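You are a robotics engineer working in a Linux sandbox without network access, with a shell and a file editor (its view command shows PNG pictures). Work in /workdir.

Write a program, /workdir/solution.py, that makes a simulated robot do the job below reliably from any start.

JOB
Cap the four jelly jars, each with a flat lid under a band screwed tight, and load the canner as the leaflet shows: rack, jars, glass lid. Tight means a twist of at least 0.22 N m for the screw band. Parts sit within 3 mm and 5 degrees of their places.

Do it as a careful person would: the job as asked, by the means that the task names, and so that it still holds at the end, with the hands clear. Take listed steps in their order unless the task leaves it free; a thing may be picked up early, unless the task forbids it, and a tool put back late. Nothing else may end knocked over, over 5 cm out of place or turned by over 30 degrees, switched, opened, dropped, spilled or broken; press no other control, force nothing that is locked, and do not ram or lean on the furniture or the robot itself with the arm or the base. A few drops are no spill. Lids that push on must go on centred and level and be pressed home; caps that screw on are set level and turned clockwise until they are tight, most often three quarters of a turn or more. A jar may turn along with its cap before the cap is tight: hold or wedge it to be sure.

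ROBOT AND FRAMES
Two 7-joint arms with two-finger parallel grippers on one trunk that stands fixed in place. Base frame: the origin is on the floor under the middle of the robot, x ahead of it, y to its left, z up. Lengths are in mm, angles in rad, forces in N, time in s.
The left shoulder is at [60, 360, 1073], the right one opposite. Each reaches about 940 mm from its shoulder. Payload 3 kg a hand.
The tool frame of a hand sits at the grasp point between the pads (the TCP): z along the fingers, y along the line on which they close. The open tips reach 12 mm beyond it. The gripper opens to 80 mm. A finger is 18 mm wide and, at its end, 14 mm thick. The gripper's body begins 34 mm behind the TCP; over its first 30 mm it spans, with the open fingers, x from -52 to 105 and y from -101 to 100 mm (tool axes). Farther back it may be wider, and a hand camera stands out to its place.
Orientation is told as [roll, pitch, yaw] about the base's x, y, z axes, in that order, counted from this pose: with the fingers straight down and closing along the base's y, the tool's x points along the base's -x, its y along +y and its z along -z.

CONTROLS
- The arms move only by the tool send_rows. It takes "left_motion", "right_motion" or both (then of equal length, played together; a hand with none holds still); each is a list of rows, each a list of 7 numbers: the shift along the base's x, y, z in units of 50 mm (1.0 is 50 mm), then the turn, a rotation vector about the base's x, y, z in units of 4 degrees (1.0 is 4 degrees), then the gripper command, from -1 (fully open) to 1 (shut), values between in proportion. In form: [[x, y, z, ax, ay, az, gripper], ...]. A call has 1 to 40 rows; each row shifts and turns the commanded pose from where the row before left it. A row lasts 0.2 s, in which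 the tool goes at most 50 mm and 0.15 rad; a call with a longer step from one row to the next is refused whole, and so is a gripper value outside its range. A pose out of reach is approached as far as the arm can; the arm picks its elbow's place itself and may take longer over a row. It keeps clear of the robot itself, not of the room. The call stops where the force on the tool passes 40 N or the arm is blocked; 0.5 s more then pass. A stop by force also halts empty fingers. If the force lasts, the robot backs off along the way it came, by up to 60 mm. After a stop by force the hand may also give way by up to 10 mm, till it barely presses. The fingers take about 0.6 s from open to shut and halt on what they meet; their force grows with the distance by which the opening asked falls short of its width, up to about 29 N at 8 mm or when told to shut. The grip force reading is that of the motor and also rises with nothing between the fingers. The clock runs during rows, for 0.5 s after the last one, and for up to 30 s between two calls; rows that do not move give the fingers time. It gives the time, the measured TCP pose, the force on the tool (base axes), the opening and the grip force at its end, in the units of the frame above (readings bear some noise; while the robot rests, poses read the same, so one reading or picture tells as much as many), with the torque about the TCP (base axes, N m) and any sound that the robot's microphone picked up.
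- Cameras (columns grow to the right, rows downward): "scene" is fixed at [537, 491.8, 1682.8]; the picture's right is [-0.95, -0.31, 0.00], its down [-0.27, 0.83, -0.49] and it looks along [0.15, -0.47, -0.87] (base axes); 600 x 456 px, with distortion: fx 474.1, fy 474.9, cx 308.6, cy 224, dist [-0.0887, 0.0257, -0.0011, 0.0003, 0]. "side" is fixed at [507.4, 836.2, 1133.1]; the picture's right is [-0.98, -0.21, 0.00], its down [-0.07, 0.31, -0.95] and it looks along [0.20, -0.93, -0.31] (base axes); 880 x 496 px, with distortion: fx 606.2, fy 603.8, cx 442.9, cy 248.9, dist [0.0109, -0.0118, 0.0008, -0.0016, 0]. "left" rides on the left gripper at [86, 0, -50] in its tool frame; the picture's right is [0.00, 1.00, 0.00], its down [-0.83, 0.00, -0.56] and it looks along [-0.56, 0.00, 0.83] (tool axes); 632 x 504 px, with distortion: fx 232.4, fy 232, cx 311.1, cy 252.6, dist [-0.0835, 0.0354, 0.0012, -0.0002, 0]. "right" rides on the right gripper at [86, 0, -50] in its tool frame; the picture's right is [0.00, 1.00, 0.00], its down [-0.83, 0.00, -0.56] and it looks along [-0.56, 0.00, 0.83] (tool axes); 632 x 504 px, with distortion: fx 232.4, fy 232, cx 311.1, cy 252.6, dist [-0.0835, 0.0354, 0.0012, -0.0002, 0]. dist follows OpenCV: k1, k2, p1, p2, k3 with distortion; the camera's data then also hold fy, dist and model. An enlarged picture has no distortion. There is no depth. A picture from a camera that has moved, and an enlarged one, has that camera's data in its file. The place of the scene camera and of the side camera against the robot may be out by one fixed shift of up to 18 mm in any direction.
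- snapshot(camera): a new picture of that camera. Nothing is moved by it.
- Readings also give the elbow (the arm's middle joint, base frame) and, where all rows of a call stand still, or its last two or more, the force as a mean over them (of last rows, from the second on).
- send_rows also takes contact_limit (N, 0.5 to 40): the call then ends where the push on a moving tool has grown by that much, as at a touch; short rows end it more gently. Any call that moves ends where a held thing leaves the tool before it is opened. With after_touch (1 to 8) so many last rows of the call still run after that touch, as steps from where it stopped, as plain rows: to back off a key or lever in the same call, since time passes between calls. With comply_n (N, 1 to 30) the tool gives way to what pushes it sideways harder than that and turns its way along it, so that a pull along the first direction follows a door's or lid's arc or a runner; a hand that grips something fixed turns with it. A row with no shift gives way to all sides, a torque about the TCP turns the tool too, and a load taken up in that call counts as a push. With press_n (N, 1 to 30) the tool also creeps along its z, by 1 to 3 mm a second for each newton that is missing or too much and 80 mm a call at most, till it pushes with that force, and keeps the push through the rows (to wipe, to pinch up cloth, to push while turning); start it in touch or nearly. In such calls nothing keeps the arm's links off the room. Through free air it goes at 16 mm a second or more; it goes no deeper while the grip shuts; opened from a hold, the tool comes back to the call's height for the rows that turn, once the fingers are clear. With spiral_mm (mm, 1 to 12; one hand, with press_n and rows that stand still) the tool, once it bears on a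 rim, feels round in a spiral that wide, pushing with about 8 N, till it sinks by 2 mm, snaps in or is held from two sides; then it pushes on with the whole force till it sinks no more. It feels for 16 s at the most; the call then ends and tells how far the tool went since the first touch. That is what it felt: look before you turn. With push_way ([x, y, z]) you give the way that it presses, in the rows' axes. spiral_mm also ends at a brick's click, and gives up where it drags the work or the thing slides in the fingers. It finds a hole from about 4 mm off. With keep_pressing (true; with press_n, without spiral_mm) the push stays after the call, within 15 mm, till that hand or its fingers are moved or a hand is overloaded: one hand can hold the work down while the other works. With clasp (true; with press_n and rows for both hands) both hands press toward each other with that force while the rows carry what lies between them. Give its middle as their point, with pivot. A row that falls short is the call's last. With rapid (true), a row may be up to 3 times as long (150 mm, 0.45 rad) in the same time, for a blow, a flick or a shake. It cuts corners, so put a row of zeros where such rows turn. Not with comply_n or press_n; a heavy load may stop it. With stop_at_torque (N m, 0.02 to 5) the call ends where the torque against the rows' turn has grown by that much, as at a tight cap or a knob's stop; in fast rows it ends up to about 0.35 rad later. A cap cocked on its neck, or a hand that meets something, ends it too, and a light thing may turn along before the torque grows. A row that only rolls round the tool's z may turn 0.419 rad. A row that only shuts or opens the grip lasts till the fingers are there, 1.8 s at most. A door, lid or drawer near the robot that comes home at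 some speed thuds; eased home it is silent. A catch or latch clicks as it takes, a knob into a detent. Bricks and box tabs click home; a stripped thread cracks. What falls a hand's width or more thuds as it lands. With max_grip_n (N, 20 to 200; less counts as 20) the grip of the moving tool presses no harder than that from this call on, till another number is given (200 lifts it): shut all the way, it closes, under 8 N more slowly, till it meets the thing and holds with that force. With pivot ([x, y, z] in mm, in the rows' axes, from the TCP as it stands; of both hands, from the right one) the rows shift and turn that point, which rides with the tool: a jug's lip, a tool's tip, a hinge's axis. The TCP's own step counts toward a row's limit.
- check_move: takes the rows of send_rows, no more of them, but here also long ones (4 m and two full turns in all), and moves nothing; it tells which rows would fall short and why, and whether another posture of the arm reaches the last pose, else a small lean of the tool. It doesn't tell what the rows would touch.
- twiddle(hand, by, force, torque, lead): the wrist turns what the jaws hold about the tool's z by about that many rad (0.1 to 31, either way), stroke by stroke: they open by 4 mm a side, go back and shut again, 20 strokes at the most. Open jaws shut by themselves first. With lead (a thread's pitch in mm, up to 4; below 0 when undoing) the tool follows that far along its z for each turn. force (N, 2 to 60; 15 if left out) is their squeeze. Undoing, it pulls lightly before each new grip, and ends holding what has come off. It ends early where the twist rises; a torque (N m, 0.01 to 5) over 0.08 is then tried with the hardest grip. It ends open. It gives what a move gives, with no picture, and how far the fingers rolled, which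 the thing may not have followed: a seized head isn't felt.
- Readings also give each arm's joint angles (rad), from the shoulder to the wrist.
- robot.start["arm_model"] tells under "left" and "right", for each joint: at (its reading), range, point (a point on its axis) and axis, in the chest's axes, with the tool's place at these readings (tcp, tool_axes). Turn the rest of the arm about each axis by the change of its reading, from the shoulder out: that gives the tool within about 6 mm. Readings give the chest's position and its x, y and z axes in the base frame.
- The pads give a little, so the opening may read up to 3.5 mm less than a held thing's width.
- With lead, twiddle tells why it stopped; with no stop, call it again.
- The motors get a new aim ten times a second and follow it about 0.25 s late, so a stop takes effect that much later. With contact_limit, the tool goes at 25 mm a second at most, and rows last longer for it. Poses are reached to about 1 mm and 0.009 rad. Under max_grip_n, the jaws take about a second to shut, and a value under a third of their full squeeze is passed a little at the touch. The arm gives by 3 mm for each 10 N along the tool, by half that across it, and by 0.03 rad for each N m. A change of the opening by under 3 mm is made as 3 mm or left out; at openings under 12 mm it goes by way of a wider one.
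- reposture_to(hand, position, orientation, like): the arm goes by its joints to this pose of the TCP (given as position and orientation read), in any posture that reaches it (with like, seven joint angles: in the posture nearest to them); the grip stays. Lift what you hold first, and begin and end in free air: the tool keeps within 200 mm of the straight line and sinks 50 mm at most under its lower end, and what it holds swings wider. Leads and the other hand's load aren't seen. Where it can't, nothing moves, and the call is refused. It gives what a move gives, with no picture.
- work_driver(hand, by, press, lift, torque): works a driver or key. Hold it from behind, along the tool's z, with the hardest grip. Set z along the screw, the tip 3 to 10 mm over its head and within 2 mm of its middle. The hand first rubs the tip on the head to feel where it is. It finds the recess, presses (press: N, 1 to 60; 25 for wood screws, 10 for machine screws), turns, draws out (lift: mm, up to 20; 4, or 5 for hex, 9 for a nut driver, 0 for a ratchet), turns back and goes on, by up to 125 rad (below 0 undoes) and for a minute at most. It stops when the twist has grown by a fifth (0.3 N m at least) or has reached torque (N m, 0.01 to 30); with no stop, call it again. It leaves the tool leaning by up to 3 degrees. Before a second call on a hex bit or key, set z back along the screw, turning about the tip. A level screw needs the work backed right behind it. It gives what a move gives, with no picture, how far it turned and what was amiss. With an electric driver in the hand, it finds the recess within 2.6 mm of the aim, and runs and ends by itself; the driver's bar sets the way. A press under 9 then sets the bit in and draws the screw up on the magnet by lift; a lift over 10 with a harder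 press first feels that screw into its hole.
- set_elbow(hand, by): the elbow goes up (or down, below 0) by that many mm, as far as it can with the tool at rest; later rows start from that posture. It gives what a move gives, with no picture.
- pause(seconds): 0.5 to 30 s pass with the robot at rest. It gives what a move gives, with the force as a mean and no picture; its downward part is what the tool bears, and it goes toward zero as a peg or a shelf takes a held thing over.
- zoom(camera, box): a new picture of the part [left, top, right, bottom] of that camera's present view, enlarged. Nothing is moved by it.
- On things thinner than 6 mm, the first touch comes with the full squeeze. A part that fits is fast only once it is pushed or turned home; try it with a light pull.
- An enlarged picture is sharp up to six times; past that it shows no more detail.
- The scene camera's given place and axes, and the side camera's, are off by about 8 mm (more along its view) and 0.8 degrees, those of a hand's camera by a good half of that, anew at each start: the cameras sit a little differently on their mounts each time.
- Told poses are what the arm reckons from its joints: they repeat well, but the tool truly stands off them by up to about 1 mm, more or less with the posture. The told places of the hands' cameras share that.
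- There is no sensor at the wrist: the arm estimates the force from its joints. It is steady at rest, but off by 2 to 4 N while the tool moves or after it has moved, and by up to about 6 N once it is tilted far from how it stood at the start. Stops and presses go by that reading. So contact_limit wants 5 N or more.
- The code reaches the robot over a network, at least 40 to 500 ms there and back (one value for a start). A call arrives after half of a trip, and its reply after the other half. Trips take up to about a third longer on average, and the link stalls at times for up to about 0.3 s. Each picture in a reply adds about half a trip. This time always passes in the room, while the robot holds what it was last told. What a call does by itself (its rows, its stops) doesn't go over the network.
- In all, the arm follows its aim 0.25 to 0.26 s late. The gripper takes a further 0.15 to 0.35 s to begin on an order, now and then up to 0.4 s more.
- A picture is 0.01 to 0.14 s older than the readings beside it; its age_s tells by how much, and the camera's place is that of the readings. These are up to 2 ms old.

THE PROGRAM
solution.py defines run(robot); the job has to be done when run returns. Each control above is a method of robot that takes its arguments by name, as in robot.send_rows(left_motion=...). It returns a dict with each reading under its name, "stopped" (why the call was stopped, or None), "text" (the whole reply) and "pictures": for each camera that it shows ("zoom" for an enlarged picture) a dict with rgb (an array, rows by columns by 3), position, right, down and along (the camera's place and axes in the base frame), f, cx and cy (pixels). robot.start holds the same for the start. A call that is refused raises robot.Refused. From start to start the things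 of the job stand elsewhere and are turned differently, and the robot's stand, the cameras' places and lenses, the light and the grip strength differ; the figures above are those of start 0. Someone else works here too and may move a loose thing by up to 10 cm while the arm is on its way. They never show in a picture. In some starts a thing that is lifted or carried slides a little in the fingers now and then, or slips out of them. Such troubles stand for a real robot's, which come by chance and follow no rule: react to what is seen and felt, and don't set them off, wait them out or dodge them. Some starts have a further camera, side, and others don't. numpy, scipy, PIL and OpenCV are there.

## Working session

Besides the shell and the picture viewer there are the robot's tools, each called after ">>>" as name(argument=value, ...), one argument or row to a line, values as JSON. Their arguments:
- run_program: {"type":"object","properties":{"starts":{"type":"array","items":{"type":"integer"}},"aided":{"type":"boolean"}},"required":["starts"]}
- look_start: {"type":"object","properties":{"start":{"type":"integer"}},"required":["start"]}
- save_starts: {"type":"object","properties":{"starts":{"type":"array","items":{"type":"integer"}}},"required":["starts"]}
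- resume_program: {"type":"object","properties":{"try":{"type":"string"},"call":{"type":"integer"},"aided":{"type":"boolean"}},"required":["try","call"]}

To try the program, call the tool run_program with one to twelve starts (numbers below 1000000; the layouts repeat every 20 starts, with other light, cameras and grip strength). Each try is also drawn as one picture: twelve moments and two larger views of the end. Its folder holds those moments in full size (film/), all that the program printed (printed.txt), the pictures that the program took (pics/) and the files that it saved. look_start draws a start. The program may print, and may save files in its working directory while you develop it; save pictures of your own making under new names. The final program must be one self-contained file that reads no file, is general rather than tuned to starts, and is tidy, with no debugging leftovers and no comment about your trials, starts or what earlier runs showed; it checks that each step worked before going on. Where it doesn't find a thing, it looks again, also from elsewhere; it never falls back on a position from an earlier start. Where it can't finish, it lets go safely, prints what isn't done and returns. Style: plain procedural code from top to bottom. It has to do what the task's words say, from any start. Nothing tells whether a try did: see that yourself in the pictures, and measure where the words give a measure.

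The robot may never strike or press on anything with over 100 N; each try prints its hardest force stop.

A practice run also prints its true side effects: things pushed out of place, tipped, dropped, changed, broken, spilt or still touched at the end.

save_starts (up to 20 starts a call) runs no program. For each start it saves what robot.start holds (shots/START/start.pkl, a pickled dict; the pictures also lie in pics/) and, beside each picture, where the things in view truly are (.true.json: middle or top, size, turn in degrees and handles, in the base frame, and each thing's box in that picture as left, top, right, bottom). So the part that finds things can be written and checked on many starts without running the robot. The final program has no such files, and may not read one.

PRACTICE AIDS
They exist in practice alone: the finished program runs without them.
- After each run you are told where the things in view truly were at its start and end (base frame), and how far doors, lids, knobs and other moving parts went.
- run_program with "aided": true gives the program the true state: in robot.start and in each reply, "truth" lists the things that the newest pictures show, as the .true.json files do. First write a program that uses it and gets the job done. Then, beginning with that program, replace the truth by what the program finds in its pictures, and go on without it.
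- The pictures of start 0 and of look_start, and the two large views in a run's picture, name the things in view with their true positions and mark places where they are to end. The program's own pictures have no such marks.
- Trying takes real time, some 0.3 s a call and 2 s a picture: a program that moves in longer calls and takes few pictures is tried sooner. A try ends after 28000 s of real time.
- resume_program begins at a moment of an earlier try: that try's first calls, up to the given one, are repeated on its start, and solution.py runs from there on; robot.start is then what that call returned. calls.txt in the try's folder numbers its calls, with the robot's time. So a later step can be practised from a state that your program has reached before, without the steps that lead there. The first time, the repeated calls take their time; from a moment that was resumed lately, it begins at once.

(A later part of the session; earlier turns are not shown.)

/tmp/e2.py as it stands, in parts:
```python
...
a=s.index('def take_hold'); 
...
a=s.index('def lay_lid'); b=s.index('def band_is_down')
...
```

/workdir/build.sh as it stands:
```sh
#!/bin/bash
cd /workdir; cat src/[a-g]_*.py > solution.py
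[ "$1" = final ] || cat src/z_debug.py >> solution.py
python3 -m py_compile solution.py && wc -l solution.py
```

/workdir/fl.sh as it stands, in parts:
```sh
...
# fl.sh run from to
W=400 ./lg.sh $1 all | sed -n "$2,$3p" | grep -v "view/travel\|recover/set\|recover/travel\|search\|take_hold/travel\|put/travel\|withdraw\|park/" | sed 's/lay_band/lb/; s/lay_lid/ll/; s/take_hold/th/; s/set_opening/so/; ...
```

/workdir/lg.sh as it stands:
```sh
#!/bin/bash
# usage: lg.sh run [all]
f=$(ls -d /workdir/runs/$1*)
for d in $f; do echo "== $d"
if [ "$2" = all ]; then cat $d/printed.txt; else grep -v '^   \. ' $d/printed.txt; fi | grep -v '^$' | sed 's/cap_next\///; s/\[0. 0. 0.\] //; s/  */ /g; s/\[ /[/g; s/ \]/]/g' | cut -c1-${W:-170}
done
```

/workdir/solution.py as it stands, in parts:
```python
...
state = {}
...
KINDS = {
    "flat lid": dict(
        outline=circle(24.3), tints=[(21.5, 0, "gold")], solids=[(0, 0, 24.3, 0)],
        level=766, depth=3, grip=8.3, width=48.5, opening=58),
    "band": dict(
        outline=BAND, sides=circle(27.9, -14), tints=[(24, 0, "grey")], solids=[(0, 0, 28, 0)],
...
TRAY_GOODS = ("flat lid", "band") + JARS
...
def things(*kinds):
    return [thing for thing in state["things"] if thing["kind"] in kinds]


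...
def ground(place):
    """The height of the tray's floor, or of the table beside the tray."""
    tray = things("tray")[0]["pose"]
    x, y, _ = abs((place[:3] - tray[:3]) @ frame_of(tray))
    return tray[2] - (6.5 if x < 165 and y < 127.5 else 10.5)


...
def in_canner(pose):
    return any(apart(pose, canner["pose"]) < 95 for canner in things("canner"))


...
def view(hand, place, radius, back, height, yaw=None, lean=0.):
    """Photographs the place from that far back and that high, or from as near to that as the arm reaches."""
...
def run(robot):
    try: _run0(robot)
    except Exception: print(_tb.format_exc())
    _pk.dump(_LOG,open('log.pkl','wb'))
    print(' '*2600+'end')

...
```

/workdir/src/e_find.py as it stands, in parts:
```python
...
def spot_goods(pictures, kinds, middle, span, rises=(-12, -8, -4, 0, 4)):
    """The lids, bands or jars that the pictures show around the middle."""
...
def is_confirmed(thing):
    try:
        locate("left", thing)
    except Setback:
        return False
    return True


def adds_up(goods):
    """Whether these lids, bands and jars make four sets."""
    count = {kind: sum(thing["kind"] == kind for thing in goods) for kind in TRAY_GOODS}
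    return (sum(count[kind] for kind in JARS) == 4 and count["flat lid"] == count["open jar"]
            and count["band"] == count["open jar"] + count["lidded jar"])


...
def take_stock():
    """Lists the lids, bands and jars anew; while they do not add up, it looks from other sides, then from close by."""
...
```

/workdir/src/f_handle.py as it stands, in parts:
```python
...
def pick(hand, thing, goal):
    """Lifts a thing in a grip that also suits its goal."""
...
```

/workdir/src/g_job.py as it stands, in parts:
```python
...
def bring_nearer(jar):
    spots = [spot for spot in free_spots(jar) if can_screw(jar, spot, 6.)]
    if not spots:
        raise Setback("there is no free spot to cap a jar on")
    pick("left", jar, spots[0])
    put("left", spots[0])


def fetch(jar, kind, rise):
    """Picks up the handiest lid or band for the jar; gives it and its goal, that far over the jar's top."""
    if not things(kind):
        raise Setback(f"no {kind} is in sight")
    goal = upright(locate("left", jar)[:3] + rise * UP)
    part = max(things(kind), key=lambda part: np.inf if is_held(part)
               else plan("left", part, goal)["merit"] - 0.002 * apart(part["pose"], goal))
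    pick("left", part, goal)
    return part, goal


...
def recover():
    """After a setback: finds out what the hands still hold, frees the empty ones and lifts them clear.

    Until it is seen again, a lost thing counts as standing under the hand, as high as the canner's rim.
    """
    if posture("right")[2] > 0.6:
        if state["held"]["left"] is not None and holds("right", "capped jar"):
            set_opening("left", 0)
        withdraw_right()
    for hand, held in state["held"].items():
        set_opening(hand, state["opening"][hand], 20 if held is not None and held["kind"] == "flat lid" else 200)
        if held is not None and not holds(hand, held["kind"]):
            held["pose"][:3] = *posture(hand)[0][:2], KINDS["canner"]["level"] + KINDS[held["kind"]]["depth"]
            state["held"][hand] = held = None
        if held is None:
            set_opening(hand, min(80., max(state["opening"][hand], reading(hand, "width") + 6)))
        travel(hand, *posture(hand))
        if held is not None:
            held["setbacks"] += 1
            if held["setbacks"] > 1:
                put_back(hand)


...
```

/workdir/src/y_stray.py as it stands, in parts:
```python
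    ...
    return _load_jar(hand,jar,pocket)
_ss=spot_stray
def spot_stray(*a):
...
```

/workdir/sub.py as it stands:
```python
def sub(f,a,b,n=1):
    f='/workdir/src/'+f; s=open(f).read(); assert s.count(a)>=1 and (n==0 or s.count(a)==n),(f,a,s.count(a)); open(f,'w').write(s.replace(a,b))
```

```bash
cd /workdir; for s in 533 300; do W=200 ./lg.sh 031_start$s | grep -E "^==|^Setback|^LEAVE|^STRAY|^Not done|^Done|Traceback|Error" | head -40; done
```

```text
== /workdir/runs/031_start533
LEAVE open [702.68 169.72 876.64]
Setback: TEST open.
STRAY 154 [623,-185,827]:0.70 [686,-188,819]:0.69 [678,-154,867]:0.47 [630,-149,875]:0.43 [882,-122,915]:0.41 [771,149,831]:0.41 [939,-149,891]:0.37
STRAY 154 [703,171,879]:0.86 [783,171,811]:0.57 [819,286,843]:0.56 [763,283,835]:0.55 [628,307,811]:0.51 [863,174,811]:0.46 [647,274,851]:0.46
Setback: the flat lid met something above its place.
Setback: the left arm was stopped in row 5 (left hand): the held thing left the tool; the commanded pose is now the measured one.
Setback: the left arm was stopped in row 7 (left hand): the force on the tool changed by as much as was asked; the commanded pose now lies on the row's line, as far along as the tool got.
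LEAVE band [860.13 343.22 831.12]
Setback: TEST band.
STRAY 574 [624,-180,831]:0.70 [685,-180,827]:0.67 [794,101,871]:0.47 [678,-143,879]:0.46 [631,-144,879]:0.45 [830,141,811]:0.43 [892,-124,907]:0.43
STRAY 574 [861,346,831]:0.91 [694,335,815]:0.82 [863,176,811]:0.47 [827,227,835]:0.45 [817,284,847]:0.44 [786,315,899]:0.40 [830,329,859]:0.38
STRAY 586 [624,-180,831]:0.71 [685,-180,827]:0.66 [794,101,871]:0.48 [632,-146,883]:0.47 [685,-144,887]:0.44 [830,141,811]:0.43 [739,118,811]:0.43
STRAY 586 [861,346,831]:0.85 [694,335,815]:0.81 [863,174,811]:0.51 [786,291,863]:0.39 [844,240,811]:0.38 [791,233,863]:0.37 [745,125,811]:0.36
STRAY 598 [631,-166,827]:0.68 [688,-178,819]:0.55 [644,-127,875]:0.48 [823,140,823]:0.40 [739,119,811]:0.39 [694,-136,863]:0.39 [663,-24,855]:0.36
STRAY 598 [863,346,831]:0.88 [694,335,815]:0.83 [863,174,811]:0.44 [827,346,863]:0.42 [795,279,855]:0.38 [841,283,827]:0.37 [798,227,855]:0.35
Setback: the capped jar met something above its place.
STRAY 648 [620,-190,819]:0.66 [685,-189,819]:0.62 [627,-155,871]:0.48 [682,-153,879]:0.47 [826,138,815]:0.43 [797,106,863]:0.42 [733,109,819]:0.40
STRAY 648 [694,336,815]:0.83 [818,286,843]:0.54 [863,174,811]:0.39 [745,123,811]:0.38 [827,227,835]:0.37 [813,353,855]:0.36 [745,259,867]:0.35
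Setback: not all four jars are capped.
STRAY 752 [624,-180,831]:0.70 [685,-180,827]:0.64 [794,101,871]:0.50 [632,-143,887]:0.48 [685,-144,887]:0.46 [819,128,831]:0.44 [879,5,915]:0.43
STRAY 752 [778,339,815]:0.79 [694,336,815]:0.78 [818,286,843]:0.52 [863,176,811]:0.48 [825,332,811]:0.46 [825,227,835]:0.42 [745,123,811]:0.40
Setback: the capped jar is not where it was.
STRAY 780 [624,-183,827]:0.72 [685,-182,827]:0.65 [631,-148,875]:0.48 [794,101,871]:0.46 [685,-146,875]:0.46 [829,141,811]:0.44 [935,-66,891]:0.43
STRAY 780 [778,339,815]:0.79 [694,336,815]:0.79 [824,285,839]:0.53 [863,176,811]:0.47 [825,332,811]:0.46 [827,227,831]:0.42 [745,123,811]:0.37
Setback: the capped jar is not where it was.
STRAY 808 [624,-180,831]:0.70 [687,-187,819]:0.66 [678,-151,867]:0.51 [632,-146,883]:0.46 [789,95,879]:0.45 [930,9,875]:0.44 [814,121,843]:0.43
STRAY 808 [694,336,815]:0.79 [777,339,815]:0.78 [817,283,847]:0.51 [825,332,811]:0.47 [862,176,811]:0.46 [823,225,835]:0.42 [767,298,859]:0.35
Setback: the capped jar is not where it was.
STRAY 836 [624,-183,827]:0.69 [685,-181,827]:0.64 [794,101,871]:0.48 [631,-147,875]:0.47 [680,-142,879]:0.46 [819,128,831]:0.44 [739,118,811]:0.44
STRAY 836 [774,339,819]:0.79 [694,335,819]:0.78 [819,286,843]:0.52 [863,176,811]:0.47 [825,334,811]:0.47 [824,227,835]:0.42 [796,252,883]:0.37
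Setback: the capped jar is not where it was.
STRAY 864 [624,-180,831]:0.69 [685,-180,827]:0.67 [678,-144,875]:0.48 [794,101,871]:0.45 [639,-148,871]:0.45 [739,118,811]:0.44 [930,9,875]:0.43
STRAY 864 [776,339,815]:0.80 [694,336,815]:0.78 [819,286,843]:0.52 [863,176,811]:0.47 [827,336,811]:0.45 [827,227,835]:0.41 [745,123,811]:0.38
Setback: the capped jar is not where it was.
Not done: capping the jars, putting the rack in, loading the jars, putting the glass lid on.
== /workdir/runs/031_start300
LEAVE open [699.24 170.3 876.11]
Setback: TEST open.
STRAY 158 [613,-196,811]:0.41 [623,-162,835]:0.38 [669,-193,823]:0.38 [682,136,907]:0.36 [589,-33,831]:0.35 [762,86,875]:0.33 [631,-125,871]:0.32
STRAY 158 [700,168,875]:0.85 [779,166,811]:0.60 [825,280,839]:0.60 [762,279,835]:0.57 [857,165,811]:0.52 [830,325,811]:0.50 [760,326,811]:0.50
Setback: the flat lid met something above its place.
Setback: the left arm was stopped in row 7 (left hand): the force on the tool changed by as much as was asked; the commanded pose now lies on the row's line, as far along as the tool got.
STRAY 394 [750,139,855]:0.45 [604,-189,831]:0.41 [648,-152,879]:0.35 [669,-193,823]:0.35 [589,-33,831]:0.34 [689,-35,895]:0.34 [745,77,895]:0.33
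STRAY 394 [782,169,815]:0.74 [700,169,811]:0.70 [824,280,839]:0.51 [641,290,823]:0.46 [647,341,827]:0.41 [664,251,879]:0.40 [836,229,815]:0.40
Setback: the capped jar is not where it was.
STRAY 429 [762,139,847]:0.49 [604,-191,827]:0.42 [669,-193,823]:0.40 [742,71,895]:0.38 [732,120,879]:0.36 [652,-161,867]:0.35 [589,-33,831]:0.34
STRAY 429 [780,170,815]:0.81 [700,170,811]:0.68 [825,280,839]:0.62 [831,324,811]:0.53 [857,165,811]:0.52 [702,222,831]:0.45 [639,292,823]:0.45
Setback: the capped jar is not where it was.
STRAY 455 [762,138,847]:0.50 [609,-195,811]:0.42 [670,-200,811]:0.39 [748,77,891]:0.37 [731,120,879]:0.36 [587,-33,831]:0.36 [623,-162,835]:0.35
STRAY 455 [780,169,815]:0.83 [699,169,811]:0.68 [825,280,839]:0.61 [828,326,811]:0.54 [857,164,811]:0.52 [639,292,823]:0.45 [704,220,839]:0.44
Setback: the capped jar is not where it was.
STRAY 481 [762,139,847]:0.52 [604,-191,827]:0.42 [669,-193,823]:0.40 [749,79,891]:0.38 [645,-145,899]:0.37 [732,120,879]:0.36 [688,137,851]:0.35
STRAY 481 [781,170,815]:0.82 [699,171,811]:0.68 [825,280,839]:0.61 [832,324,811]:0.55 [859,166,811]:0.52 [639,290,827]:0.45 [702,222,831]:0.45
Setback: the capped jar is not where it was.
STRAY 507 [764,139,843]:0.50 [604,-191,827]:0.41 [748,79,891]:0.39 [731,120,879]:0.39 [680,-195,811]:0.39 [621,-159,839]:0.36 [687,137,851]:0.35
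STRAY 507 [781,170,815]:0.83 [699,170,811]:0.68 [825,282,839]:0.62 [828,326,811]:0.55 [857,165,811]:0.53 [641,292,827]:0.46 [703,222,831]:0.44
Setback: the capped jar is not where it was.
STRAY 533 [764,139,843]:0.51 [604,-191,827]:0.44 [748,77,891]:0.39 [669,-193,823]:0.39 [731,120,879]:0.38 [623,-159,839]:0.37 [687,137,851]:0.35
STRAY 533 [781,169,815]:0.83 [699,169,811]:0.68 [825,280,839]:0.62 [828,324,811]:0.53 [857,164,811]:0.53 [640,292,823]:0.45 [706,222,831]:0.43
Setback: the capped jar is not where it was.
STRAY 559 [764,139,843]:0.50 [609,-195,811]:0.42 [752,81,887]:0.38 [669,-195,819]:0.37 [623,-162,835]:0.37 [732,120,879]:0.37 [589,-33,831]:0.35
STRAY 559 [780,169,815]:0.82 [700,169,811]:0.68 [824,282,839]:0.60 [831,324,811]:0.55 [857,164,811]:0.52 [639,292,823]:0.46 [704,222,827]:0.43
Setback: the capped jar is not where it was.
STRAY 585 [763,139,843]:0.52 [605,-194,823]:0.41 [670,-200,815]:0.40 [752,79,887]:0.37 [622,-162,835]:0.37 [731,120,879]:0.36 [692,139,835]:0.35
STRAY 585 [779,169,819]:0.81 [700,169,811]:0.68 [825,280,839]:0.62 [828,326,811]:0.54 [857,164,811]:0.52 [639,292,823]:0.45 [704,222,827]:0.44
Setback: the capped jar is not where it was.
STRAY 611 [764,139,843]:0.50 [612,-196,811]:0.43 [682,-200,859]:0.40 [731,120,879]:0.37 [752,81,887]:0.36 [623,-162,835]:0.36 [658,-166,867]:0.35
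STRAY 611 [779,170,819]:0.82 [699,170,811]:0.70 [820,280,839]:0.61 [830,324,811]:0.55 [857,164,811]:0.53 [639,292,823]:0.47 [704,221,839]:0.44
Setback: the capped jar is not where it was.
Not done: capping the jars, putting the rack in, loading the jars, putting the glass lid on.
```

```bash
cd /workdir && W=230 ./lg.sh 031_start300 | awk '/TEST open/{f=1} f' | grep -v "^CHK\|^HELD\|search/\|^STRAY" | head -34 | cut -c1-215
```

```text
Setback: TEST open.
FIT 142 refresh/search canner [697.55 -31.02 849.89] [3.1 0. 0.] d[0. 0.3 -0.1] s0.84/224 | [697.0, -32.0] 850.0 y3.0 t0
FIT 144 gather_goods/take_stock/refresh/search tray [741.29 249.79 758.27] [-1.6 0. 0.] d[2.3 2.9 3.8] s0.70/168 | [741.0, 251.0] 763.0 y-92.0 t0
FIT 144 gather_goods/take_stock/refresh/search tray [694.94 251.33 755.57] [-0.1 0. 0.] d[-4. 4.5 1.1] s0.41/168 | [741.0, 251.0] 763.0 y-92.0 t0
FIT 144 gather_goods/take_stock/refresh/search tray [823.81 247.88 757.88] [-1.3 0. 0.] d[-2.6 3.5 3.4] s0.32/168 | [741.0, 251.0] 763.0 y-92.0 t0
FIT 146 gather_goods/take_stock/refresh/search tray [740.89 249.26 757.94] [-1.9 0. 0.] d[-1.6 -0.7 9.4] s0.67/168 | [741.0, 251.0] 763.0 y-92.0 t0
FIT 146 gather_goods/take_stock/refresh/search tray [696.4 251.05 755.08] [-0.4 0. 0.] d[1.4 1. 0.6] s0.41/168 | [741.0, 251.0] 763.0 y-92.0 t0
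FIT 146 gather_goods/take_stock/refresh/search tray [743.22 316.61 758.01] [-2. 0. 0.] d[-1.8 1.6 9.5] s0.37/168 | [741.0, 251.0] 763.0 y-92.0 t0
GOODS 152 band[864,331,768] band[784,333,768] band[624,338,768] flat lid[702,253,762] flat lid[782,251,766] flat lid[862,250,766] lidded jar[697,182,820] open jar[779,166,814] open jar[864,166,806]
GOODS 158
GOODS 158 capped jar[700,168,875] capped jar[825,280,839] capped jar[762,279,835]
FIT 160 gather_goods/take_stock/is_confirmed/locate band [863.87 331.72 768.] d[0.2 0.3 0.] s0.85/120 | [864.0, 331.0] 768.0 y-92.0 t0
FIT 162 gather_goods/take_stock/is_confirmed/locate flat lid [701.24 253.38 765.87] d[-0.9 0.2 3.9] s0.94/60 | [701.0, 253.0] 766.0 y-92.0 t0
FIT 164 gather_goods/take_stock/is_confirmed/locate band [783.87 334.07 768.25] d[0.1 1. 0.2] s0.86/120 | [784.0, 333.0] 768.0 y-92.0 t0
FIT 166 gather_goods/take_stock/is_confirmed/locate flat lid [781.43 251.35 766.24] d[-0.7 -0.1 0.2] s0.95/56 | [781.0, 250.0] 766.0 y-92.0 t0
FIT 168 gather_goods/take_stock/is_confirmed/locate flat lid [861.44 248.87 766.38] d[-0.6 -0.9 0.4] s0.94/52 | [861.0, 248.0] 766.0 y-92.0 t0
FIT 170 gather_goods/take_stock/is_confirmed/locate band [623.88 338.78 768.39] d[-0.1 0.6 0.4] s0.87/120 | [624.0, 338.0] 768.0 y-92.0 t0
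FIT 172 gather_goods/take_stock/is_confirmed/locate open jar [779.01 168.17 813.85] d[0.3 1.7 -0.1] s0.85/150 | [779.0, 167.0] 814.0 y-92.0 t0
FIT 174 gather_goods/take_stock/is_confirmed/locate open jar [859.45 165.79 813.46] d[-4.2 -0.7 7.5] s0.87/150 | [859.0, 165.0] 814.0 y-92.0 t0
FIT 176 gather_goods/take_stock/is_confirmed/locate lidded jar [697.5 177.93 830.08] d[0.4 -3.9 10.6] s0.15/60 | [699.0, 170.0] 875.0 y161.0 t0
FIT 178 gather_goods/take_stock/is_confirmed/locate lidded jar [704.52 177.33 830.09] d[7.4 -4.5 10.6] s0.16/60 | [699.0, 170.0] 875.0 y161.0 t0
FIT 180 gather_goods/take_stock/is_confirmed/locate capped jar [839.54 271.33 847.68] d[14.9 -9.1 8.7] s0.26/120 | [864.0, 331.0] 768.0 y-92.0 t0
FIT 182 gather_goods/take_stock/is_confirmed/locate capped jar [839. 271.52 848.36] d[14.4 -8.9 9.4] s0.25/120 | [864.0, 331.0] 768.0 y-92.0 t0
FIT 184 lay_lid/locate open jar [779.54 168.16 814.13] d[0.5 -0. 0.3] s0.89/150 | [779.0, 167.0] 814.0 y-92.0 t0
FIT 186 lay_lid/pick/locate flat lid [782.04 250.96 766.26] d[0.6 -0.4 0.] s0.95/60 | [781.0, 250.0] 766.0 y-92.0 t0
PLAN left flat lid merit 4.00 gap 4.00 grip 8.30 lean 0.00 yaw -1.36
FIT 198 lay_lid/put/has_slid flat lid [780.31 168.22 850.84] [0.1 -1.1 -0.1] d[0.8 -0. -0.1] s0.84/60 | [779.0, 168.0] 851.0 y-92.0 t0
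TOUCH 200 lay_lid/put flat lid 18.4 cast 0.09
Setback: the flat lid met something above its place.
FIT 208 refresh/search canner [697.23 -30.99 849.54] [3.2 0. 0.] d[-0.3 0. -0.5] s0.79/224 | [697.0, -32.0] 850.0 y3.0 t0
FIT 210 gather_goods/take_stock/refresh/search tray [741.2 250.03 757.99] [-1.6 0. 0.] d[2.3 3. 3.5] s0.67/168 | [741.0, 251.0] 763.0 y-92.0 t0
FIT 210 gather_goods/take_stock/refresh/search tray [694.67 251.2 753.7] [-0.4 0. 0.] d[-1.8 1.7 5.2] s0.41/168 | [741.0, 251.0] 763.0 y-92.0 t0
FIT 210 gather_goods/take_stock/refresh/search tray [775.03 250.27 761.57] [-1.7 0. 0.] d[-1.4 5.8 7.1] s0.40/168 | [741.0, 251.0] 763.0 y-92.0 t0
FIT 212 gather_goods/take_stock/refresh/search tray [741.09 249.86 758.86] [-1.9 0. 0.] d[1.1 -0.1 4.4] s0.67/168 | [741.0, 251.0] 763.0 y-92.0 t0
```

```bash
cd /workdir && cp src_v4/e_find.py src_v4/f_handle.py src/ && python3 - <<'E'
from sub import sub
sub('e_find.py','''def adds_up(goods):
''','''def find_lost(jar):
    """Looks for a jar that has slipped out, at every height: it may stand on another thing or on the canner's rim."""
    middle = np.r_[jar["pose"][:2], KINDS["canner"]["level"]]
    others = [thing["pose"][:3] for thing in things(*TRAY_GOODS) if thing is not jar]
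    for turn in (0., 0.5, -0.5):
        pictures = [view("left", middle, 220, 110, 230, yaw + turn) for yaw in (1.3, 0., -1.3)]
        for seen in spot_goods(pictures, ["capped jar"], middle, 170, np.arange(-8, 100, 4.)):
            if all(np.linalg.norm(seen["pose"][:3] - other) > 30 for other in others):
                jar["pose"] = seen["pose"]
                if is_confirmed(jar):
                    return True
    return False


def adds_up(goods):
''')
sub('g_job.py','''def fetch(jar, kind, rise):
''','''def is_astray(jar):
    """Whether a capped jar stands neither on the tray's floor nor down in the canner."""
    over = jar["pose"][2] - KINDS["capped jar"]["level"]
    return over > 20 if in_canner(jar["pose"]) else not -4.5 < over < 2


def gather_goods():
    """Takes stock. A lost jar that landed astray is lifted first, since it may topple or hide what it stands on."""
    for jar in things("capped jar"):
        if jar.get("lost") and find_lost(jar) and is_astray(jar):
            pick("left", jar, jar["pose"])
            jar["lost"], jar["pose"][2] = False, ground(jar["pose"]) + KINDS["capped jar"]["depth"]
            take_stock()
            return bring_nearer(jar)
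    take_stock()


def fetch(jar, kind, rise):
''')
sub('g_job.py','''            state["held"][hand] = held = None
''','''            held["lost"] = True
            state["held"][hand] = held = None
''')
s=open('src/y_stray.py').read()
s=s[:s.index('_ss=spot_stray')]+'''_fl=find_lost
def find_lost(*a):
    global matches
    m=matches
    def loud(*a,**k):
        r=m(*a,**k)
        if k.get('count')==12: print('STRAY',_N[0],*[f"{p[:3].round().astype(int).tolist()}:{s:.2f}".replace(' ','') for p,s in r[:5]])
        return r
    matches=loud
    try:
        r=_fl(*a); print('FOUND',r,a[0]['pose'][:3],'astray',is_astray(a[0])); return r
    finally: matches=m
'''
open('src/y_stray.py','w').write(s)
E
./build.sh final; awk 'length>120' solution.py; diff sol_030.py solution.py | grep -c '^[<>]'; W=200 ./lg.sh 031_start533 | grep -B3 -A3 "capped jar met something" | cut -c1-200; grep -n "48\.\|NOTE" runs/031_start533/printed.txt | grep -i "40 N\|passed\|blocked" | cut -c1-330 | head -3
```

```text
1317 solution.py
54
FIT 620 bring_nearer/put/has_slid capped jar [837.17 340.77 851.89] [0. 0.3 -0.6] d[0.4 -0.2 0.3] s0.85/154 | [838.0, 342.0] 851.0 y71.0 t0
HELD unslid 0.83 fit 0.85 d[0.6 -0.6 0.] 
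TOUCH 622 bring_nearer/put capped jar 14.9 cast 0.22
Setback: the capped jar met something above its place.
FIT 630 refresh/search canner [773.34 -21.95 850.1] [4.1 0. 0.] d[-0.1 -0.1 0.1] s0.58/224 | [774.0, -22.0] 850.0 y4.0 t0
FIT 630 refresh/search canner [737.06 -4.33 847.27] [37.6 0. 0.] d[1.1 -2.4 -2.7] s0.13/224 | [774.0, -22.0] 850.0 y4.0 t0
FIT 630 refresh/search canner [813.12 92.08 859.15] [13.2 0. 0.] d[-0.3 -1. 3.2] s0.17/224 | [774.0, -22.0] 850.0 y4.0 t0
244:   . 236 t392 gather_goods/take_stock/is_confirmed/locate/view/travel l [688.  180.2 888.1] e[4.1 0.2 9.5] y-1.778 l-0.007 w45.4 g0.1 F[0.2, 1.4, 4.2] M0.03 NOTE stops so far: 1, the hardest at 48 N stopped in row 2 (left hand): the force on the tool passed its limit at 48 N (the readings are from after the stop); the comman
```

```bash
cd /workdir && W=260 ./lg.sh 031_start533 | awk '/^STRAY 598/{f=1} f' | grep -v "^CHK\|^HELD\|search \|^STRAY" | head -16 | cut -c1-200;  W=260 ./lg.sh 031_start533 | awk '/TEST band/{f=1} f' | grep "^GOODS" | head -4
```

```text
GOODS 598
GOODS 598 capped jar[863,346,831] capped jar[694,335,815]
FIT 600 gather_goods/take_stock/is_confirmed/locate flat lid [860.4 258.12 766.5] d[-0.5 -0.7 0.5] s0.96/60 | [861.0, 258.0] 766.0 y-88.0 t0
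FIT 602 gather_goods/take_stock/is_confirmed/locate capped jar [694.48 335.28 817.36] d[0.1 -0. 2.4] s0.90/120 | [695.0, 335.0] 817.0 y-158.0 t0
FIT 604 gather_goods/take_stock/is_confirmed/locate capped jar [860.97 344.67 832.09] d[-6.8 -0.8 9.1] s0.86/120 | [861.0, 345.0] 831.0 y71.0 t0
FIT 606 gather_goods/take_stock/is_confirmed/locate open jar [862.68 174.54 814.51] d[-1.7 -1. 0.5] s0.79/150 | [863.0, 175.0] 814.0 y-88.0 t0
FIT 608 bring_nearer/pick/locate capped jar [860.51 344.34 831.91] d[-0.5 -0.3 -0.2] s0.86/120 | [861.0, 345.0] 831.0 y71.0 t0
PLAN left capped jar merit 3.65 gap 4.00 grip 0.00 lean -0.03 yaw -2.83
FIT 620 bring_nearer/put/has_slid capped jar [837.17 340.77 851.89] [0. 0.3 -0.6] d[0.4 -0.2 0.3] s0.85/154 | [838.0, 342.0] 851.0 y71.0 t0
TOUCH 622 bring_nearer/put capped jar 14.9 cast 0.22
Setback: the capped jar met something above its place.
GOODS 642 band[858,342,768] capped jar[694,336,815] flat lid[859,259,766]
GOODS 648
GOODS 648 capped jar[694,336,815] capped jar[818,286,843]
FIT 650 gather_goods/take_stock/is_confirmed/locate flat lid [860.13 258.03 766.04] d[0.9 -1. 0.] s0.96/52 | [861.0, 258.0] 766.0 y-88.0 t0
FIT 652 gather_goods/take_stock/is_confirmed/locate capped jar [694.84 335.4 817.31] d[0.5 -0.2 2.3] s0.89/120 | [695.0, 335.0] 817.0 y-158.0 t0
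GOODS 568 capped jar[694,335,815] capped jar[869,351,823] flat lid[861,259,766] open jar[864,176,814]
GOODS 574
GOODS 574 capped jar[861,346,831] capped jar[694,335,815]
GOODS 580 capped jar[694,335,815] capped jar[869,349,823] flat lid[859,259,766] flat lid[920,351,770] open jar[864,176,814]
```

```bash
cd /workdir && ./build.sh && cat src/y_stray.py >> solution.py && sed -i "s/print(' '\*2600+'end')/print('end')/" /dev/null; python3 -m py_compile solution.py
```

```text
1386 solution.py
sed: couldn't edit /dev/null: not a regular file
```

>>> run_program(
  starts=[533,300],
  aided=true,
)

```text
start 533: the program ran to its end; ended at 2784 s after 1580 calls; force stops 0; side effects: none; picture: runs/032_start533/film.png
truly, at the start (base frame, mm): enamel canner middle [773.0, -20.0, 800.0], turned 4.0 degrees; jar rack middle [654.0, -271.0, 792.0], turned -88.0 degrees; glass canner lid middle [840.0, -400.0, 771.0], turned -90.0 degrees; grape jelly jar middle [623.0, 167.0, 784.0], turned -88.0 degrees; flat jar lid middle [621.0, 250.0, 765.0], turned -88.0 degrees; grape jelly jar middle [703.0, 170.0, 784.0], turned -88.0 degrees; flat jar lid middle [700.0, 252.0, 765.0], turned -88.0 degrees; grape jelly jar middle [783.0, 172.0, 784.0], turned -88.0 degrees; flat jar lid middle [780.0, 255.0, 765.0], turned -88.0 degrees; grape jelly jar middle [863.0, 175.0, 784.0], turned -88.0 degrees; flat jar lid middle [860.0, 258.0, 765.0], turned -88.0 degrees; screw band middle [618.0, 333.0, 761.0], turned -88.0 degrees; screw band middle [698.0, 335.0, 761.0], turned -88.0 degrees; screw band middle [778.0, 338.0, 761.0], turned -88.0 degrees; screw band middle [857.0, 341.0, 761.0], turned -88.0 degrees; canning tray middle [740.0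, 254.0, 756.0], turned -88.0 degrees
truly, at the end (base frame, mm): enamel canner middle [773.0, -20.0, 800.0], turned 4.0 degrees; jar rack middle [772.0, -19.0, 796.0], turned -87.0 degrees; glass canner lid middle [840.0, -400.0, 771.0], turned -90.0 degrees; grape jelly jar middle [814.0, -55.0, 787.0], turned 47.0 degrees; flat jar lid middle [815.0, -55.0, 817.0], turned 46.0 degrees; grape jelly jar middle [597.0, 179.0, 786.0], turned 42.0 degrees; flat jar lid middle [625.0, 170.0, 782.0], turned 41.0 degrees; grape jelly jar middle [697.0, 174.0, 782.0], turned 86.0 degrees; flat jar lid middle [726.0, 172.0, 782.0], turned 86.0 degrees; grape jelly jar middle [830.0, -41.0, 847.0], turned -114.0 degrees; flat jar lid middle [857.0, -53.0, 847.0], turned -114.0 degrees; screw band middle [722.0, 173.0, 782.0], turned 84.0 degrees; screw band middle [815.0, -55.0, 812.0], turned -44.0 degrees; screw band middle [621.0, 171.0, 782.0], turned 75.0 degrees; screw band middle [853.0, -51.0, 847.0], turned 66.0 degrees; canning tray middle [741.0, 254.0, 756.0], turned -88.0 degrees
                                                                                                                                                                                                                                                                                                                                                                                                                                                                                                                                                                                                                                                                                                                                                                                                                                                                                                                                                                                                                                                                                                                                                                                                                                                                                                                                          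                                                                                                                                                                                                                                                                                                                                                                                                                                                                                                                                                                                                                                                                                                                                                                                                                                                                                                                                                                                                                                                                                                                                                                                                                                                      end

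start 300: the program ran to its end; ended at 2900 s after 1524 calls; force stops 3, the hardest at 50 N; side effects: none; picture: runs/032_start300/film.png
truly, at the start (base frame, mm): enamel canner middle [697.0, -32.0, 800.0], turned 3.0 degrees; jar rack middle [650.0, -278.0, 792.0], turned -89.0 degrees; glass canner lid middle [840.0, -400.0, 771.0], turned -90.0 degrees; grape jelly jar middle [619.0, 172.0, 784.0], turned -92.0 degrees; flat jar lid middle [621.0, 255.0, 765.0], turned -92.0 degrees; grape jelly jar middle [699.0, 170.0, 784.0], turned -92.0 degrees; flat jar lid middle [701.0, 253.0, 765.0], turned -92.0 degrees; grape jelly jar middle [779.0, 167.0, 784.0], turned -92.0 degrees; flat jar lid middle [781.0, 250.0, 765.0], turned -92.0 degrees; grape jelly jar middle [859.0, 165.0, 784.0], turned -92.0 degrees; flat jar lid middle [861.0, 248.0, 765.0], turned -92.0 degrees; screw band middle [624.0, 338.0, 761.0], turned -92.0 degrees; screw band middle [704.0, 336.0, 761.0], turned -92.0 degrees; screw band middle [784.0, 333.0, 761.0], turned -92.0 degrees; screw band middle [864.0, 331.0, 761.0], turned -92.0 degrees; canning tray middle [741.0, 251.0, 756.0], turned -92.0 degrees
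truly, at the end (base frame, mm): enamel canner middle [697.0, -32.0, 800.0], turned 3.0 degrees; jar rack middle [697.0, -32.0, 796.0], turned -87.0 degrees; glass canner lid middle [697.0, -31.0, 864.0], turned -87.0 degrees; grape jelly jar middle [655.0, 7.0, 787.0], turned 91.0 degrees; flat jar lid middle [655.0, 7.0, 817.0], turned 90.0 degrees; grape jelly jar middle [739.0, -69.0, 787.0], turned 3.0 degrees; flat jar lid middle [739.0, -70.0, 817.0], turned 3.0 degrees; grape jelly jar middle [659.0, -74.0, 787.0], turned 96.0 degrees; flat jar lid middle [658.0, -75.0, 817.0], turned 97.0 degrees; grape jelly jar middle [735.0, 10.0, 787.0], turned 99.0 degrees; flat jar lid middle [735.0, 10.0, 817.0], turned 102.0 degrees; screw band middle [659.0, -74.0, 812.0], turned 0.0 degrees; screw band middle [655.0, 7.0, 812.0], turned -6.0 degrees; screw band middle [739.0, -69.0, 812.0], turned -90.0 degrees; screw band middle [735.0, 10.0, 812.0], turned 4.0 degrees; canning tray middle [751.0, 251.0, 756.0], turned -91.0 degrees
                                                                                                                                                                                                                                                                                                                                                                                                                                                                                                                                                                                                                                                                                                                                                                                                                                                                                                                                                                                                                                                                                                                                                                                                                                                                                                                                                                                                 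                                                                                                                                                                                                                                                                                                                                                                                                                                                                                                                                                                                                                                                                                                                                                                                                                                                                                                                                                                                                                                                                                                                                                                                               end
```

```bash
cd /workdir; for s in 533 300; do W=110 ./lg.sh 032_start$s | grep -E "^==|^Setback|^LEAVE|^FOUND|^Not done|^Done|Traceback|Error" | grep -v "TEST" | uniq -c | cut -c5- | head -42; done; grep -n "passed its limit" runs/032_start300/printed.txt | cut -c1-190
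```

```text
  1 == /workdir/runs/032_start533
  1 LEAVE open [702.64 169.16 876.48]
  1 FOUND True [703.57 168.41 877.63] astray True
  1 Setback: the left arm was stopped in row 7 (left hand): the force on the tool changed by as much as was asked;
  1 LEAVE band [619.77 334.52 831.14]
  1 FOUND True [620.55 333.71 831.92] astray True
  1 LEAVE peg [622.14 249.34 825.6]
  1 FOUND True [622.69 248.93 826.67] astray True
  1 LEAVE tray jar [624.1 328.98 880.25]
  1 FOUND True [624.85 328.43 880.17] astray True
  1 LEAVE rim [769.76 78.7 913.64]
  1 FOUND True [770.27 77.83 913.72] astray True
  1 LEAVE canner jar [812.32 -56.53 883.54]
  1 FOUND True [800.53 -49.66 883.71] astray True
  1 Setback: the left arm was stopped in row 4 (left hand): the held thing left the tool; the commanded pose is no
  1 FOUND False [784.2 -10.4 912.6] astray True
  1 LEAVE table [637.83 -145.16 812.6]
  1 FOUND True [636.85 -145.46 813.83] astray True
  2 Setback: the capped jar met something above its place.
  1 Setback: the capped jar was set down by touch alone.
  1 LEAVE rim2 [707.15 53.49 913.83]
  1 FOUND True [707.67 52.81 913.91] astray True
  1 Setback: the capped jar met something above its place.
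  1 Setback: the rack has moved.
  1 Setback: the capped jar was set down by touch alone.
  1 Not done: loading the jars, putting the glass lid on.
  1 == /workdir/runs/032_start300
  1 LEAVE open [699.22 170.52 875.88]
  1 FOUND True [700.62 171.73 877.23] astray True
  1 LEAVE band [627.06 340.68 830.62]
  1 FOUND True [627.31 341.54 831.23] astray True
  1 Setback: the band did not go over the jar's neck.
  1 Setback: the band was set down by touch alone.
  1 LEAVE peg [630.82 250.1 825.6]
  1 FOUND True [631.35 250.15 825.98] astray True
  1 LEAVE tray jar [634.83 164.26 879.63]
  1 FOUND True [635.19 163.89 879.72] astray True
  1 Setback: the left arm was stopped in row 3 (left hand): the held thing left the tool; the commanded pose is no
  1 FOUND True [627.42 163.02 879.82] astray True
  1 LEAVE rim [694.44 67.8 912.99]
  1 FOUND True [695.2 68.05 913.14] astray True
  1 LEAVE canner jar [735.96 -66.77 882.74]
  1 FOUND True [736.68 -66.24 883.11] astray True
  1 LEAVE table [562.17 -155.92 812.6]
  1 Setback: the left arm was stopped in row 4 (right hand): the force on the tool passed its limit at 41 N (the r
  1 Setback: the left arm was stopped in row 3 (right hand): the force on the tool passed its limit at 50 N (the r
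  1 Setback: the left arm was stopped in row 3 (right hand): the force on the tool passed its limit at 46 N (the r
  1 FOUND True [562.14 -156.13 813.08] astray True
  1 LEAVE rim2 [631.25 42.59 913.07]
  1 FOUND True [632.08 42.34 913.17] astray True
  1 Done: the jars are capped and the canner is loaded.
1318:   . 1225 t2358 survey_load/gather_goods/find_lost/find_lost/view/travel l [ 539.  -149.6 1029.5] e[-16.3 -17.1  -0.5] y-0.262 l-0.010 w5.9 g0.0 F[-0.6, 1.4, 1.0] M-0.15 NOTE stops so f
1319:Setback: the left arm was stopped in row 4 (right hand): the force on the tool passed its limit at 41 N (the readings are from after the stop); the commanded pose is now the measured on
1335:   . 1243 t2383 survey_load/gather_goods/find_lost/find_lost/view/travel l [ 546.9 -149.  1029. ] e[ -8.4 -16.5  -1. ] y-0.124 l-0.028 w12.1 g0.1 F[1.7, 1.5, 0.5] M-0.17 NOTE stops so f
1336:Setback: the left arm was stopped in row 3 (right hand): the force on the tool passed its limit at 50 N (the readings are from after the stop) (hand on the other arm); the commanded pos
1352:   . 1261 t2407 survey_load/gather_goods/find_lost/find_lost/view/travel l [ 546.3 -149.2 1028.3] e[ -9.  -16.7  -1.7] y-0.159 l-0.026 w17.9 g0.1 F[1.5, 1.4, 0.3] M-0.11 NOTE stops so f
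1353:Setback: the left arm was stopped in row 3 (right hand): the force on the tool passed its limit at 46 N (the readings are from after the stop) (hand on the other arm); the commanded pos
```

```bash
cd /workdir && f(){ W=260 ./lg.sh $1 all | sed 's/gather_goods/gg/; s/survey_load/sl/; s/take_stock/ts/; s/NOTE stopped in row/ST/; s/(left hand): the force on the tool changed.*//; s/bring_nearer/bn/g; s/capped jar/cj/g'; }; echo A; f 032_start533 | grep -B7 -m1 "^Setback: the left arm was stopped in row 7" | cut -c1-170; echo B; f 032_start533 | awk '/^FOUND True \[636/{f=1} f' | grep -E "^GOODS|^TOUCH|^Setback|^PLAN|has_slid|^LEAVE" | head -24 | cut -c1-175
```

```text
A
FIT 190 gg/ts/is_confirmed/locate flat lid [780.06 255.04 765.87] d[-0.6 1.5 3.9] s0.96/60 | [780.0, 255.0] 766.0 y-88.0 t0
 . 191 t328 gg/ts/is_confirmed/locate/view/travel l [672. 100.9 928.4] e[-0.3 -0. -0.5] y-1.993 l0.002 w55.1 g26.3 F[0.7, 0.1, -2.0] M-0.01
FIT 192 gg/ts/is_confirmed/locate open jar [703.21 169.02 814.29] d[0.8 0.5 0.3] s0.88/150 | [703.0, 169.0] 814.0 y-88.0 t0
 . 193 t330 gg/ts/is_confirmed/locate/view/travel l [816.1 116.6 928.9] e[-0.2 -0.4 -0.] y-2.269 l0.002 w55.1 g26.9 F[0.2, 1.6, -1.6] M-0.06
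FIT 194 gg/ts/is_confirmed/locate open jar [863.04 174.57 814.16] d[-0.9 0.9 0.2] s0.77/150 | [863.0, 175.0] 814.0 y-88.0 t0
 . 195 t332 gg/bn/put/travel l [782.9 172.5 929.1] e[-0.1 -0. 0.2] y-2.267 l-0.002 w55.1 g26.2 F[0.5, -0.5, -3.1] M0.05
 . 196 t335 gg/bn/put l [783.3 172.3 877.3] e[0.3 -0.2 25.9] y-2.267 l-0.002 w55.1 g26.0 F[-0.1, -1.0, -0.2] M-0.05 ST 7 
Setback: the left arm was stopped in row 7 
B
PLAN left cj merit 4.00 gap 4.00 grip 0.00 lean 0.00 yaw -1.92
GOODS 1198 cj[618,333,819]
GOODS 1202
GOODS 1208 cj[618,335,815]
GOODS 1212
GOODS 1218 cj[618,333,819]
GOODS 1222
FIT 1227 sl/gg/bn/put/has_slid cj [623.7 166.44 851.95] [-32.2 -0.2 -0.5] d[0. -0.3 0.1] s0.90/156 | [624.0, 167.0] 851.0 y-171.0 t1
TOUCH 1230 sl/gg/bn/put cj 1.2 cast 0.22
PLAN right cj merit 1.60 gap 4.00 grip 5.00 lean -0.14 yaw -1.08
FIT 1253 load_jar/load_jar/put/has_slid cj [814.93 -59.27 930.39] [216.5 7.9 16.] d[-0.2 -2.1 1.9] s0.46/156 | [813.0, -57.0] 955.0 y57.0 t51
TOUCH 1255 load_jar/load_jar/put cj 88.7 cast 0.22
Setback: the cj met something above its place.
GOODS 1274 cj[618,334,819]
GOODS 1278
GOODS 1284 cj[618,332,819]
GOODS 1288
GOODS 1294 cj[618,334,819]
GOODS 1298
FIT 1309 load_jar/load_jar/put/has_slid cj [812.94 -57.44 925.97] [216.6 1.8 5.7] d[-2. -0.3 -1.4] s0.48/156 | [811.0, -55.0] 956.0 y64.0 t84
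FIT 1311 load_jar/load_jar/put/has_slid cj [812.31 -58.11 924.65] [216.5 1.3 5.3] d[-2.1 -0.7 -2.6] s0.45/156 | [813.0, -57.0] 957.0 y63.0 t79
TOUCH 1313 load_jar/load_jar/put cj 80.2 cast 0.22
Setback: the cj met something above its place.
FIT 1322 recover/put_back/put/has_slid cj [622.52 166.15 849.06] [216.6 -1.8 -0.1] d[-1.9 -0.5 -1.8] s0.44/156 | [623.0, 167.0] 881.0 y64.0 t82
```

```bash
cd /workdir && f(){ W=260 ./lg.sh $1 all | sed 's/gather_goods/gg/; s/survey_load/sl/; s/take_stock/ts/; s/NOTE stopped in row/ST/; s/(left hand): the force on the tool changed.*//; s/bring_nearer/bn/g; s/capped jar/cj/g'; }; n=$(f 032_start300 | grep -n -m1 "^Setback: the band did not go" | cut -d: -f1); f 032_start300 | sed -n "$((n-32)),$((n+100))p" | grep -E "^GOODS|^TOUCH|^Setback|^PLAN|^TINT|^HELD|has_slid|locate [a-z]| ST " | head -24 | cut -c1-175
```

```text
FIT 448 lay_band/locate lidded jar [780. 168.24 815.65] d[0.1 0.4 0.1] s0.95/60 | [779.0, 167.0] 815.0 y-92.0 t0
FIT 450 lay_band/pick/locate band [624.59 338.58 768.] d[0.6 0.1 0.] s0.78/120 | [624.0, 338.0] 768.0 y-92.0 t0
PLAN left band merit 1.06 gap 1.06 grip 2.00 lean 0.00 yaw -0.87
FIT 462 lay_band/has_slid band [780.64 169.04 859.94] [0. -0.1 0.] d[0.2 0.5 1.2] s0.78/138 | [780.0, 168.0] 859.0 y-92.0 t0
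HELD unslid 0.76 fit 0.78 d[0. 0.6 1.5] 
 . 466 t880 lay_band/lower l [780.4 168.1 827.2] e[0.4 -0.1 8.8] y-0.870 l0.002 w54.6 g44.4 F[-1.1, 1.1, -1.5] M-0.28 ST 4 
TOUCH 466 lay_band band 1.8 cast 0.09
TINT 468 lay_band/has_caught grey [0.11 0.09] cast 0.09
Setback: the band did not go over the jar's neck.
GOODS 492 band[865,333,768] cj[620,171,819] cj[703,333,819] flat lid[862,249,766] open jar[865,166,806]
GOODS 498 band[865,333,768] cj[620,171,819] cj[705,334,815] flat lid[863,249,762] open jar[865,166,806]
GOODS 504 band[865,333,768] cj[620,173,819] cj[705,333,815] flat lid[862,248,766] open jar[860,164,814]
FIT 506 gg/ts/is_confirmed/locate band [864.33 331.94 768.15] d[-0.6 -0.8 0.1] s0.87/120 | [864.0, 331.0] 768.0 y-92.0 t0
FIT 508 gg/ts/is_confirmed/locate cj [619.49 171.37 817.02] d[-0.6 -1.6 -2.] s0.91/120 | [619.0, 171.0] 817.0 y81.0 t0
FIT 510 gg/ts/is_confirmed/locate flat lid [870.65 250.02 766.13] d[9.1 2.2 0.1] s0.95/60 | [870.0, 249.0] 766.0 y-91.0 t0
FIT 512 gg/ts/is_confirmed/locate cj [711.64 331.77 816.88] d[6.5 -1. 1.9] s0.94/120 | [711.0, 331.0] 817.0 y94.0 t0
FIT 514 gg/ts/is_confirmed/locate open jar [874.43 161.14 819.94] d[14.6 -3.4 5.9] s0.24/150 | [884.0, 168.0] 814.0 y-93.0 t0
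FIT 516 gg/ts/is_confirmed/locate open jar [874.22 161.22 820.77] d[14.4 -3.3 6.8] s0.24/150 | [884.0, 168.0] 814.0 y-93.0 t0
 . 518 t992 put_back/put l [625.3 338. 824.4] e[0.7 -0.6 19.5] y-2.274 l-0.000 w54.6 g44.7 F[-0.6, 0.7, 0.2] M-0.16 ST 7 
 . 521 t1000 put_back/put l [698.7 168.6 824.6] e[-0.6 0.7 19.7] y-2.337 l0.005 w54.6 g44.8 F[-0.1, 1.0, -0.9] M-0.06 ST 7 
 . 524 t1008 put_back/lower l [624.8 338.9 824.4] e[0.2 0.6 58.4] y-2.339 l0.003 w54.6 g45.0 F[-0.6, 1.0, 0.7] M-0.12 ST 14 
Setback: the band was set down by touch alone.
GOODS 543 band[871,334,768] cj[628,169,815] cj[711,332,815] cj[625,339,823] flat lid[871,250,766] open jar[885,169,814]
FIT 545 run_down/locate cj [625.28 339.2 822.91] d[0.6 0.5 -0.1] s0.90/120 | [625.0, 338.0] 823.0 y-174.0 t0
```

```bash
cd /workdir; grep -E "^   \. (46[0-9]|47[0-4]) " runs/032_start300/printed.txt | sed 's/NOTE stopped in row/ST/; s/(left hand): the force on the tool changed.*//; s/  */ /g' | cut -c1-150; echo; grep -h "^TOUCH.*lay_band" runs/026_*/printed.txt runs/03[12]_*/printed.txt | awk '{print $5}' | sort -n | tr '\n' ' '; echo; grep -hE "lay_band/lower.*NOTE stopped" runs/026_*/printed.txt runs/032_*/printed.txt | sed 's/NOTE stopped in row/ST/; s/(left hand): the force on the tool changed.*//; s/  */ /g' | cut -c1-130 | head -8
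```

```text
 . 460 t870 lay_band/travel l [780.1 168.4 881.8] e[ 0.1 0.2 -0.1] y-0.870 l0.002 w54.6 g44.9 F[0.0, 1.5, -0.4] M-0.21
 . 461 t872 lay_band l [780.5 168.5 860.6] e[0.5 0.3 0.2] y-0.870 l0.004 w54.6 g44.8 F[-0.4, 0.8, 1.4] M-0.08
 . 464 t876 lay_band/lower l [780.5 168.1 837.6] e[ 0.5 -0.1 0.2] y-0.870 l0.004 w54.6 g44.7 F[-0.7, 0.6, -0.1] M-0.02
 . 465 t878 lay_band/lower l [780.4 168. 829.2] e[ 0.4 -0.2 -0.2] y-0.870 l0.004 w54.6 g45.2 F[0.0, 1.7, -0.1] M-0.1
 . 466 t880 lay_band/lower l [780.4 168.1 827.2] e[ 0.4 -0.1 8.8] y-0.870 l0.002 w54.6 g44.4 F[-1.1, 1.1, -1.5] M-0.28 ST 4 
 . 467 t882 lay_band/has_caught l [780.4 168.4 863.6] e[0. 0.3 1.4] y-0.870 l0.004 w54.6 g44.5 F[0.0, -0.1, -2.2] M-0.37
 . 469 t884 lay_band/has_caught/lower l [780.7 167.9 840.5] e[ 0.3 -0.2 1.3] y-0.870 l0.004 w54.6 g44.2 F[0.2, 0.6, -0.5] M0.0
 . 470 t886 lay_band/has_caught/lower l [780.6 168. 830.9] e[ 0.2 -0.1 -0.3] y-0.869 l-0.006 w54.6 g44.8 F[0.9, 0.2, -2.9] M-0.22
 . 471 t888 lay_band/has_caught/lower l [780.7 168.3 824.4] e[0.3 0.2 2.2] y-0.867 l0.005 w54.6 g44.1 F[1.6, 2.7, 2.9] M-0.09
 . 472 t889 recover/set_opening l [780.7 168.3 824.4] y-0.867 l0.005 w54.6 g44.2 F[1.6, 2.6, 3.1] M-0.08
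 . 473 t890 recover/travel l [780.4 168.5 881.5] e[-0.1 0.3 -0.4] y-0.869 l0.002 w54.6 g44.8 F[-0.6, 1.1, -2.5] M-0.26
 . 474 t892 recover/travel l [780.3 168.3 881.2] e[-0.2 0.1 -0.7] y-0.869 l0.002 w54.6 g44.4 F[-0.3, 1.3, -2.7] M-0.26

-2.3 -2.1 -1.4 -1.1 -0.9 -0.9 -0.9 -0.8 -0.8 -0.8 -0.8 -0.7 -0.7 -0.6 -0.6 -0.6 -0.6 -0.6 -0.6 -0.5 -0.5 -0.5 -0.5 -0.5 -0.4 -0.4 -0.4 -0.3 -0.3 -0.3 -0.2 -0.1 -0.1 -0.0 0.1 1.5 1.8 
 . 85 t158 lay_band/lower l [618.8 174. 824.8] e[-0. -0. 6.5] y-1.145 l-0.000 w54.8 g32.8 F[0.5, 0.6, 0.8] M-0.04 ST 5 
 . 205 t382 lay_band/lower l [698.4 171.5 824.9] e[0. 0.2 6.5] y-1.218 l0.000 w54.8 g33.6 F[0.6, 0.0, 2.4] M-0.08 ST 5 
 . 331 t613 lay_band/lower l [778.6 167.4 825.4] e[ 0.6 -0.8 6.4] y-0.800 l0.003 w54.8 g32.8 F[0.5, 0.0, 1.0] M-0.05 ST 6 
 . 472 t874 lay_band/lower l [783.8 334.9 824.5] e[ 0.7 -0.4 6.7] y-2.408 l-0.105 w54.8 g33.0 F[1.0, 0.0, 0.5] M-0.1 ST 6 
 . 85 t136 lay_band/lower l [615.6 159.2 824.4] e[0.1 0.6 6.2] y-1.080 l0.005 w54.7 g38.0 F[-0.6, 0.0, -0.2] M-0.01 ST 6 
 . 209 t339 lay_band/lower l [695.5 161.4 824.7] e[ 0.3 -0.8 6.1] y-1.079 l0.000 w54.7 g38.4 F[1.5, 0.0, 0.2] M-0.05 ST 6 
 . 329 t533 lay_band/lower l [776.2 164.8 824.8] e[ 0.5 -0. 6.2] y-0.801 l-0.002 w54.7 g37.6 F[1.0, 0.3, 0.2] M-0.16 ST 7 
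 . 482 t775 lay_band/lower l [766.3 331.5 824.1] e[ 0.2 -0.3 6.4] y-0.724 l-0.002 w54.7 g37.6 F[-0.3, -0.1, 0.3] M-0.08 ST 4 
```

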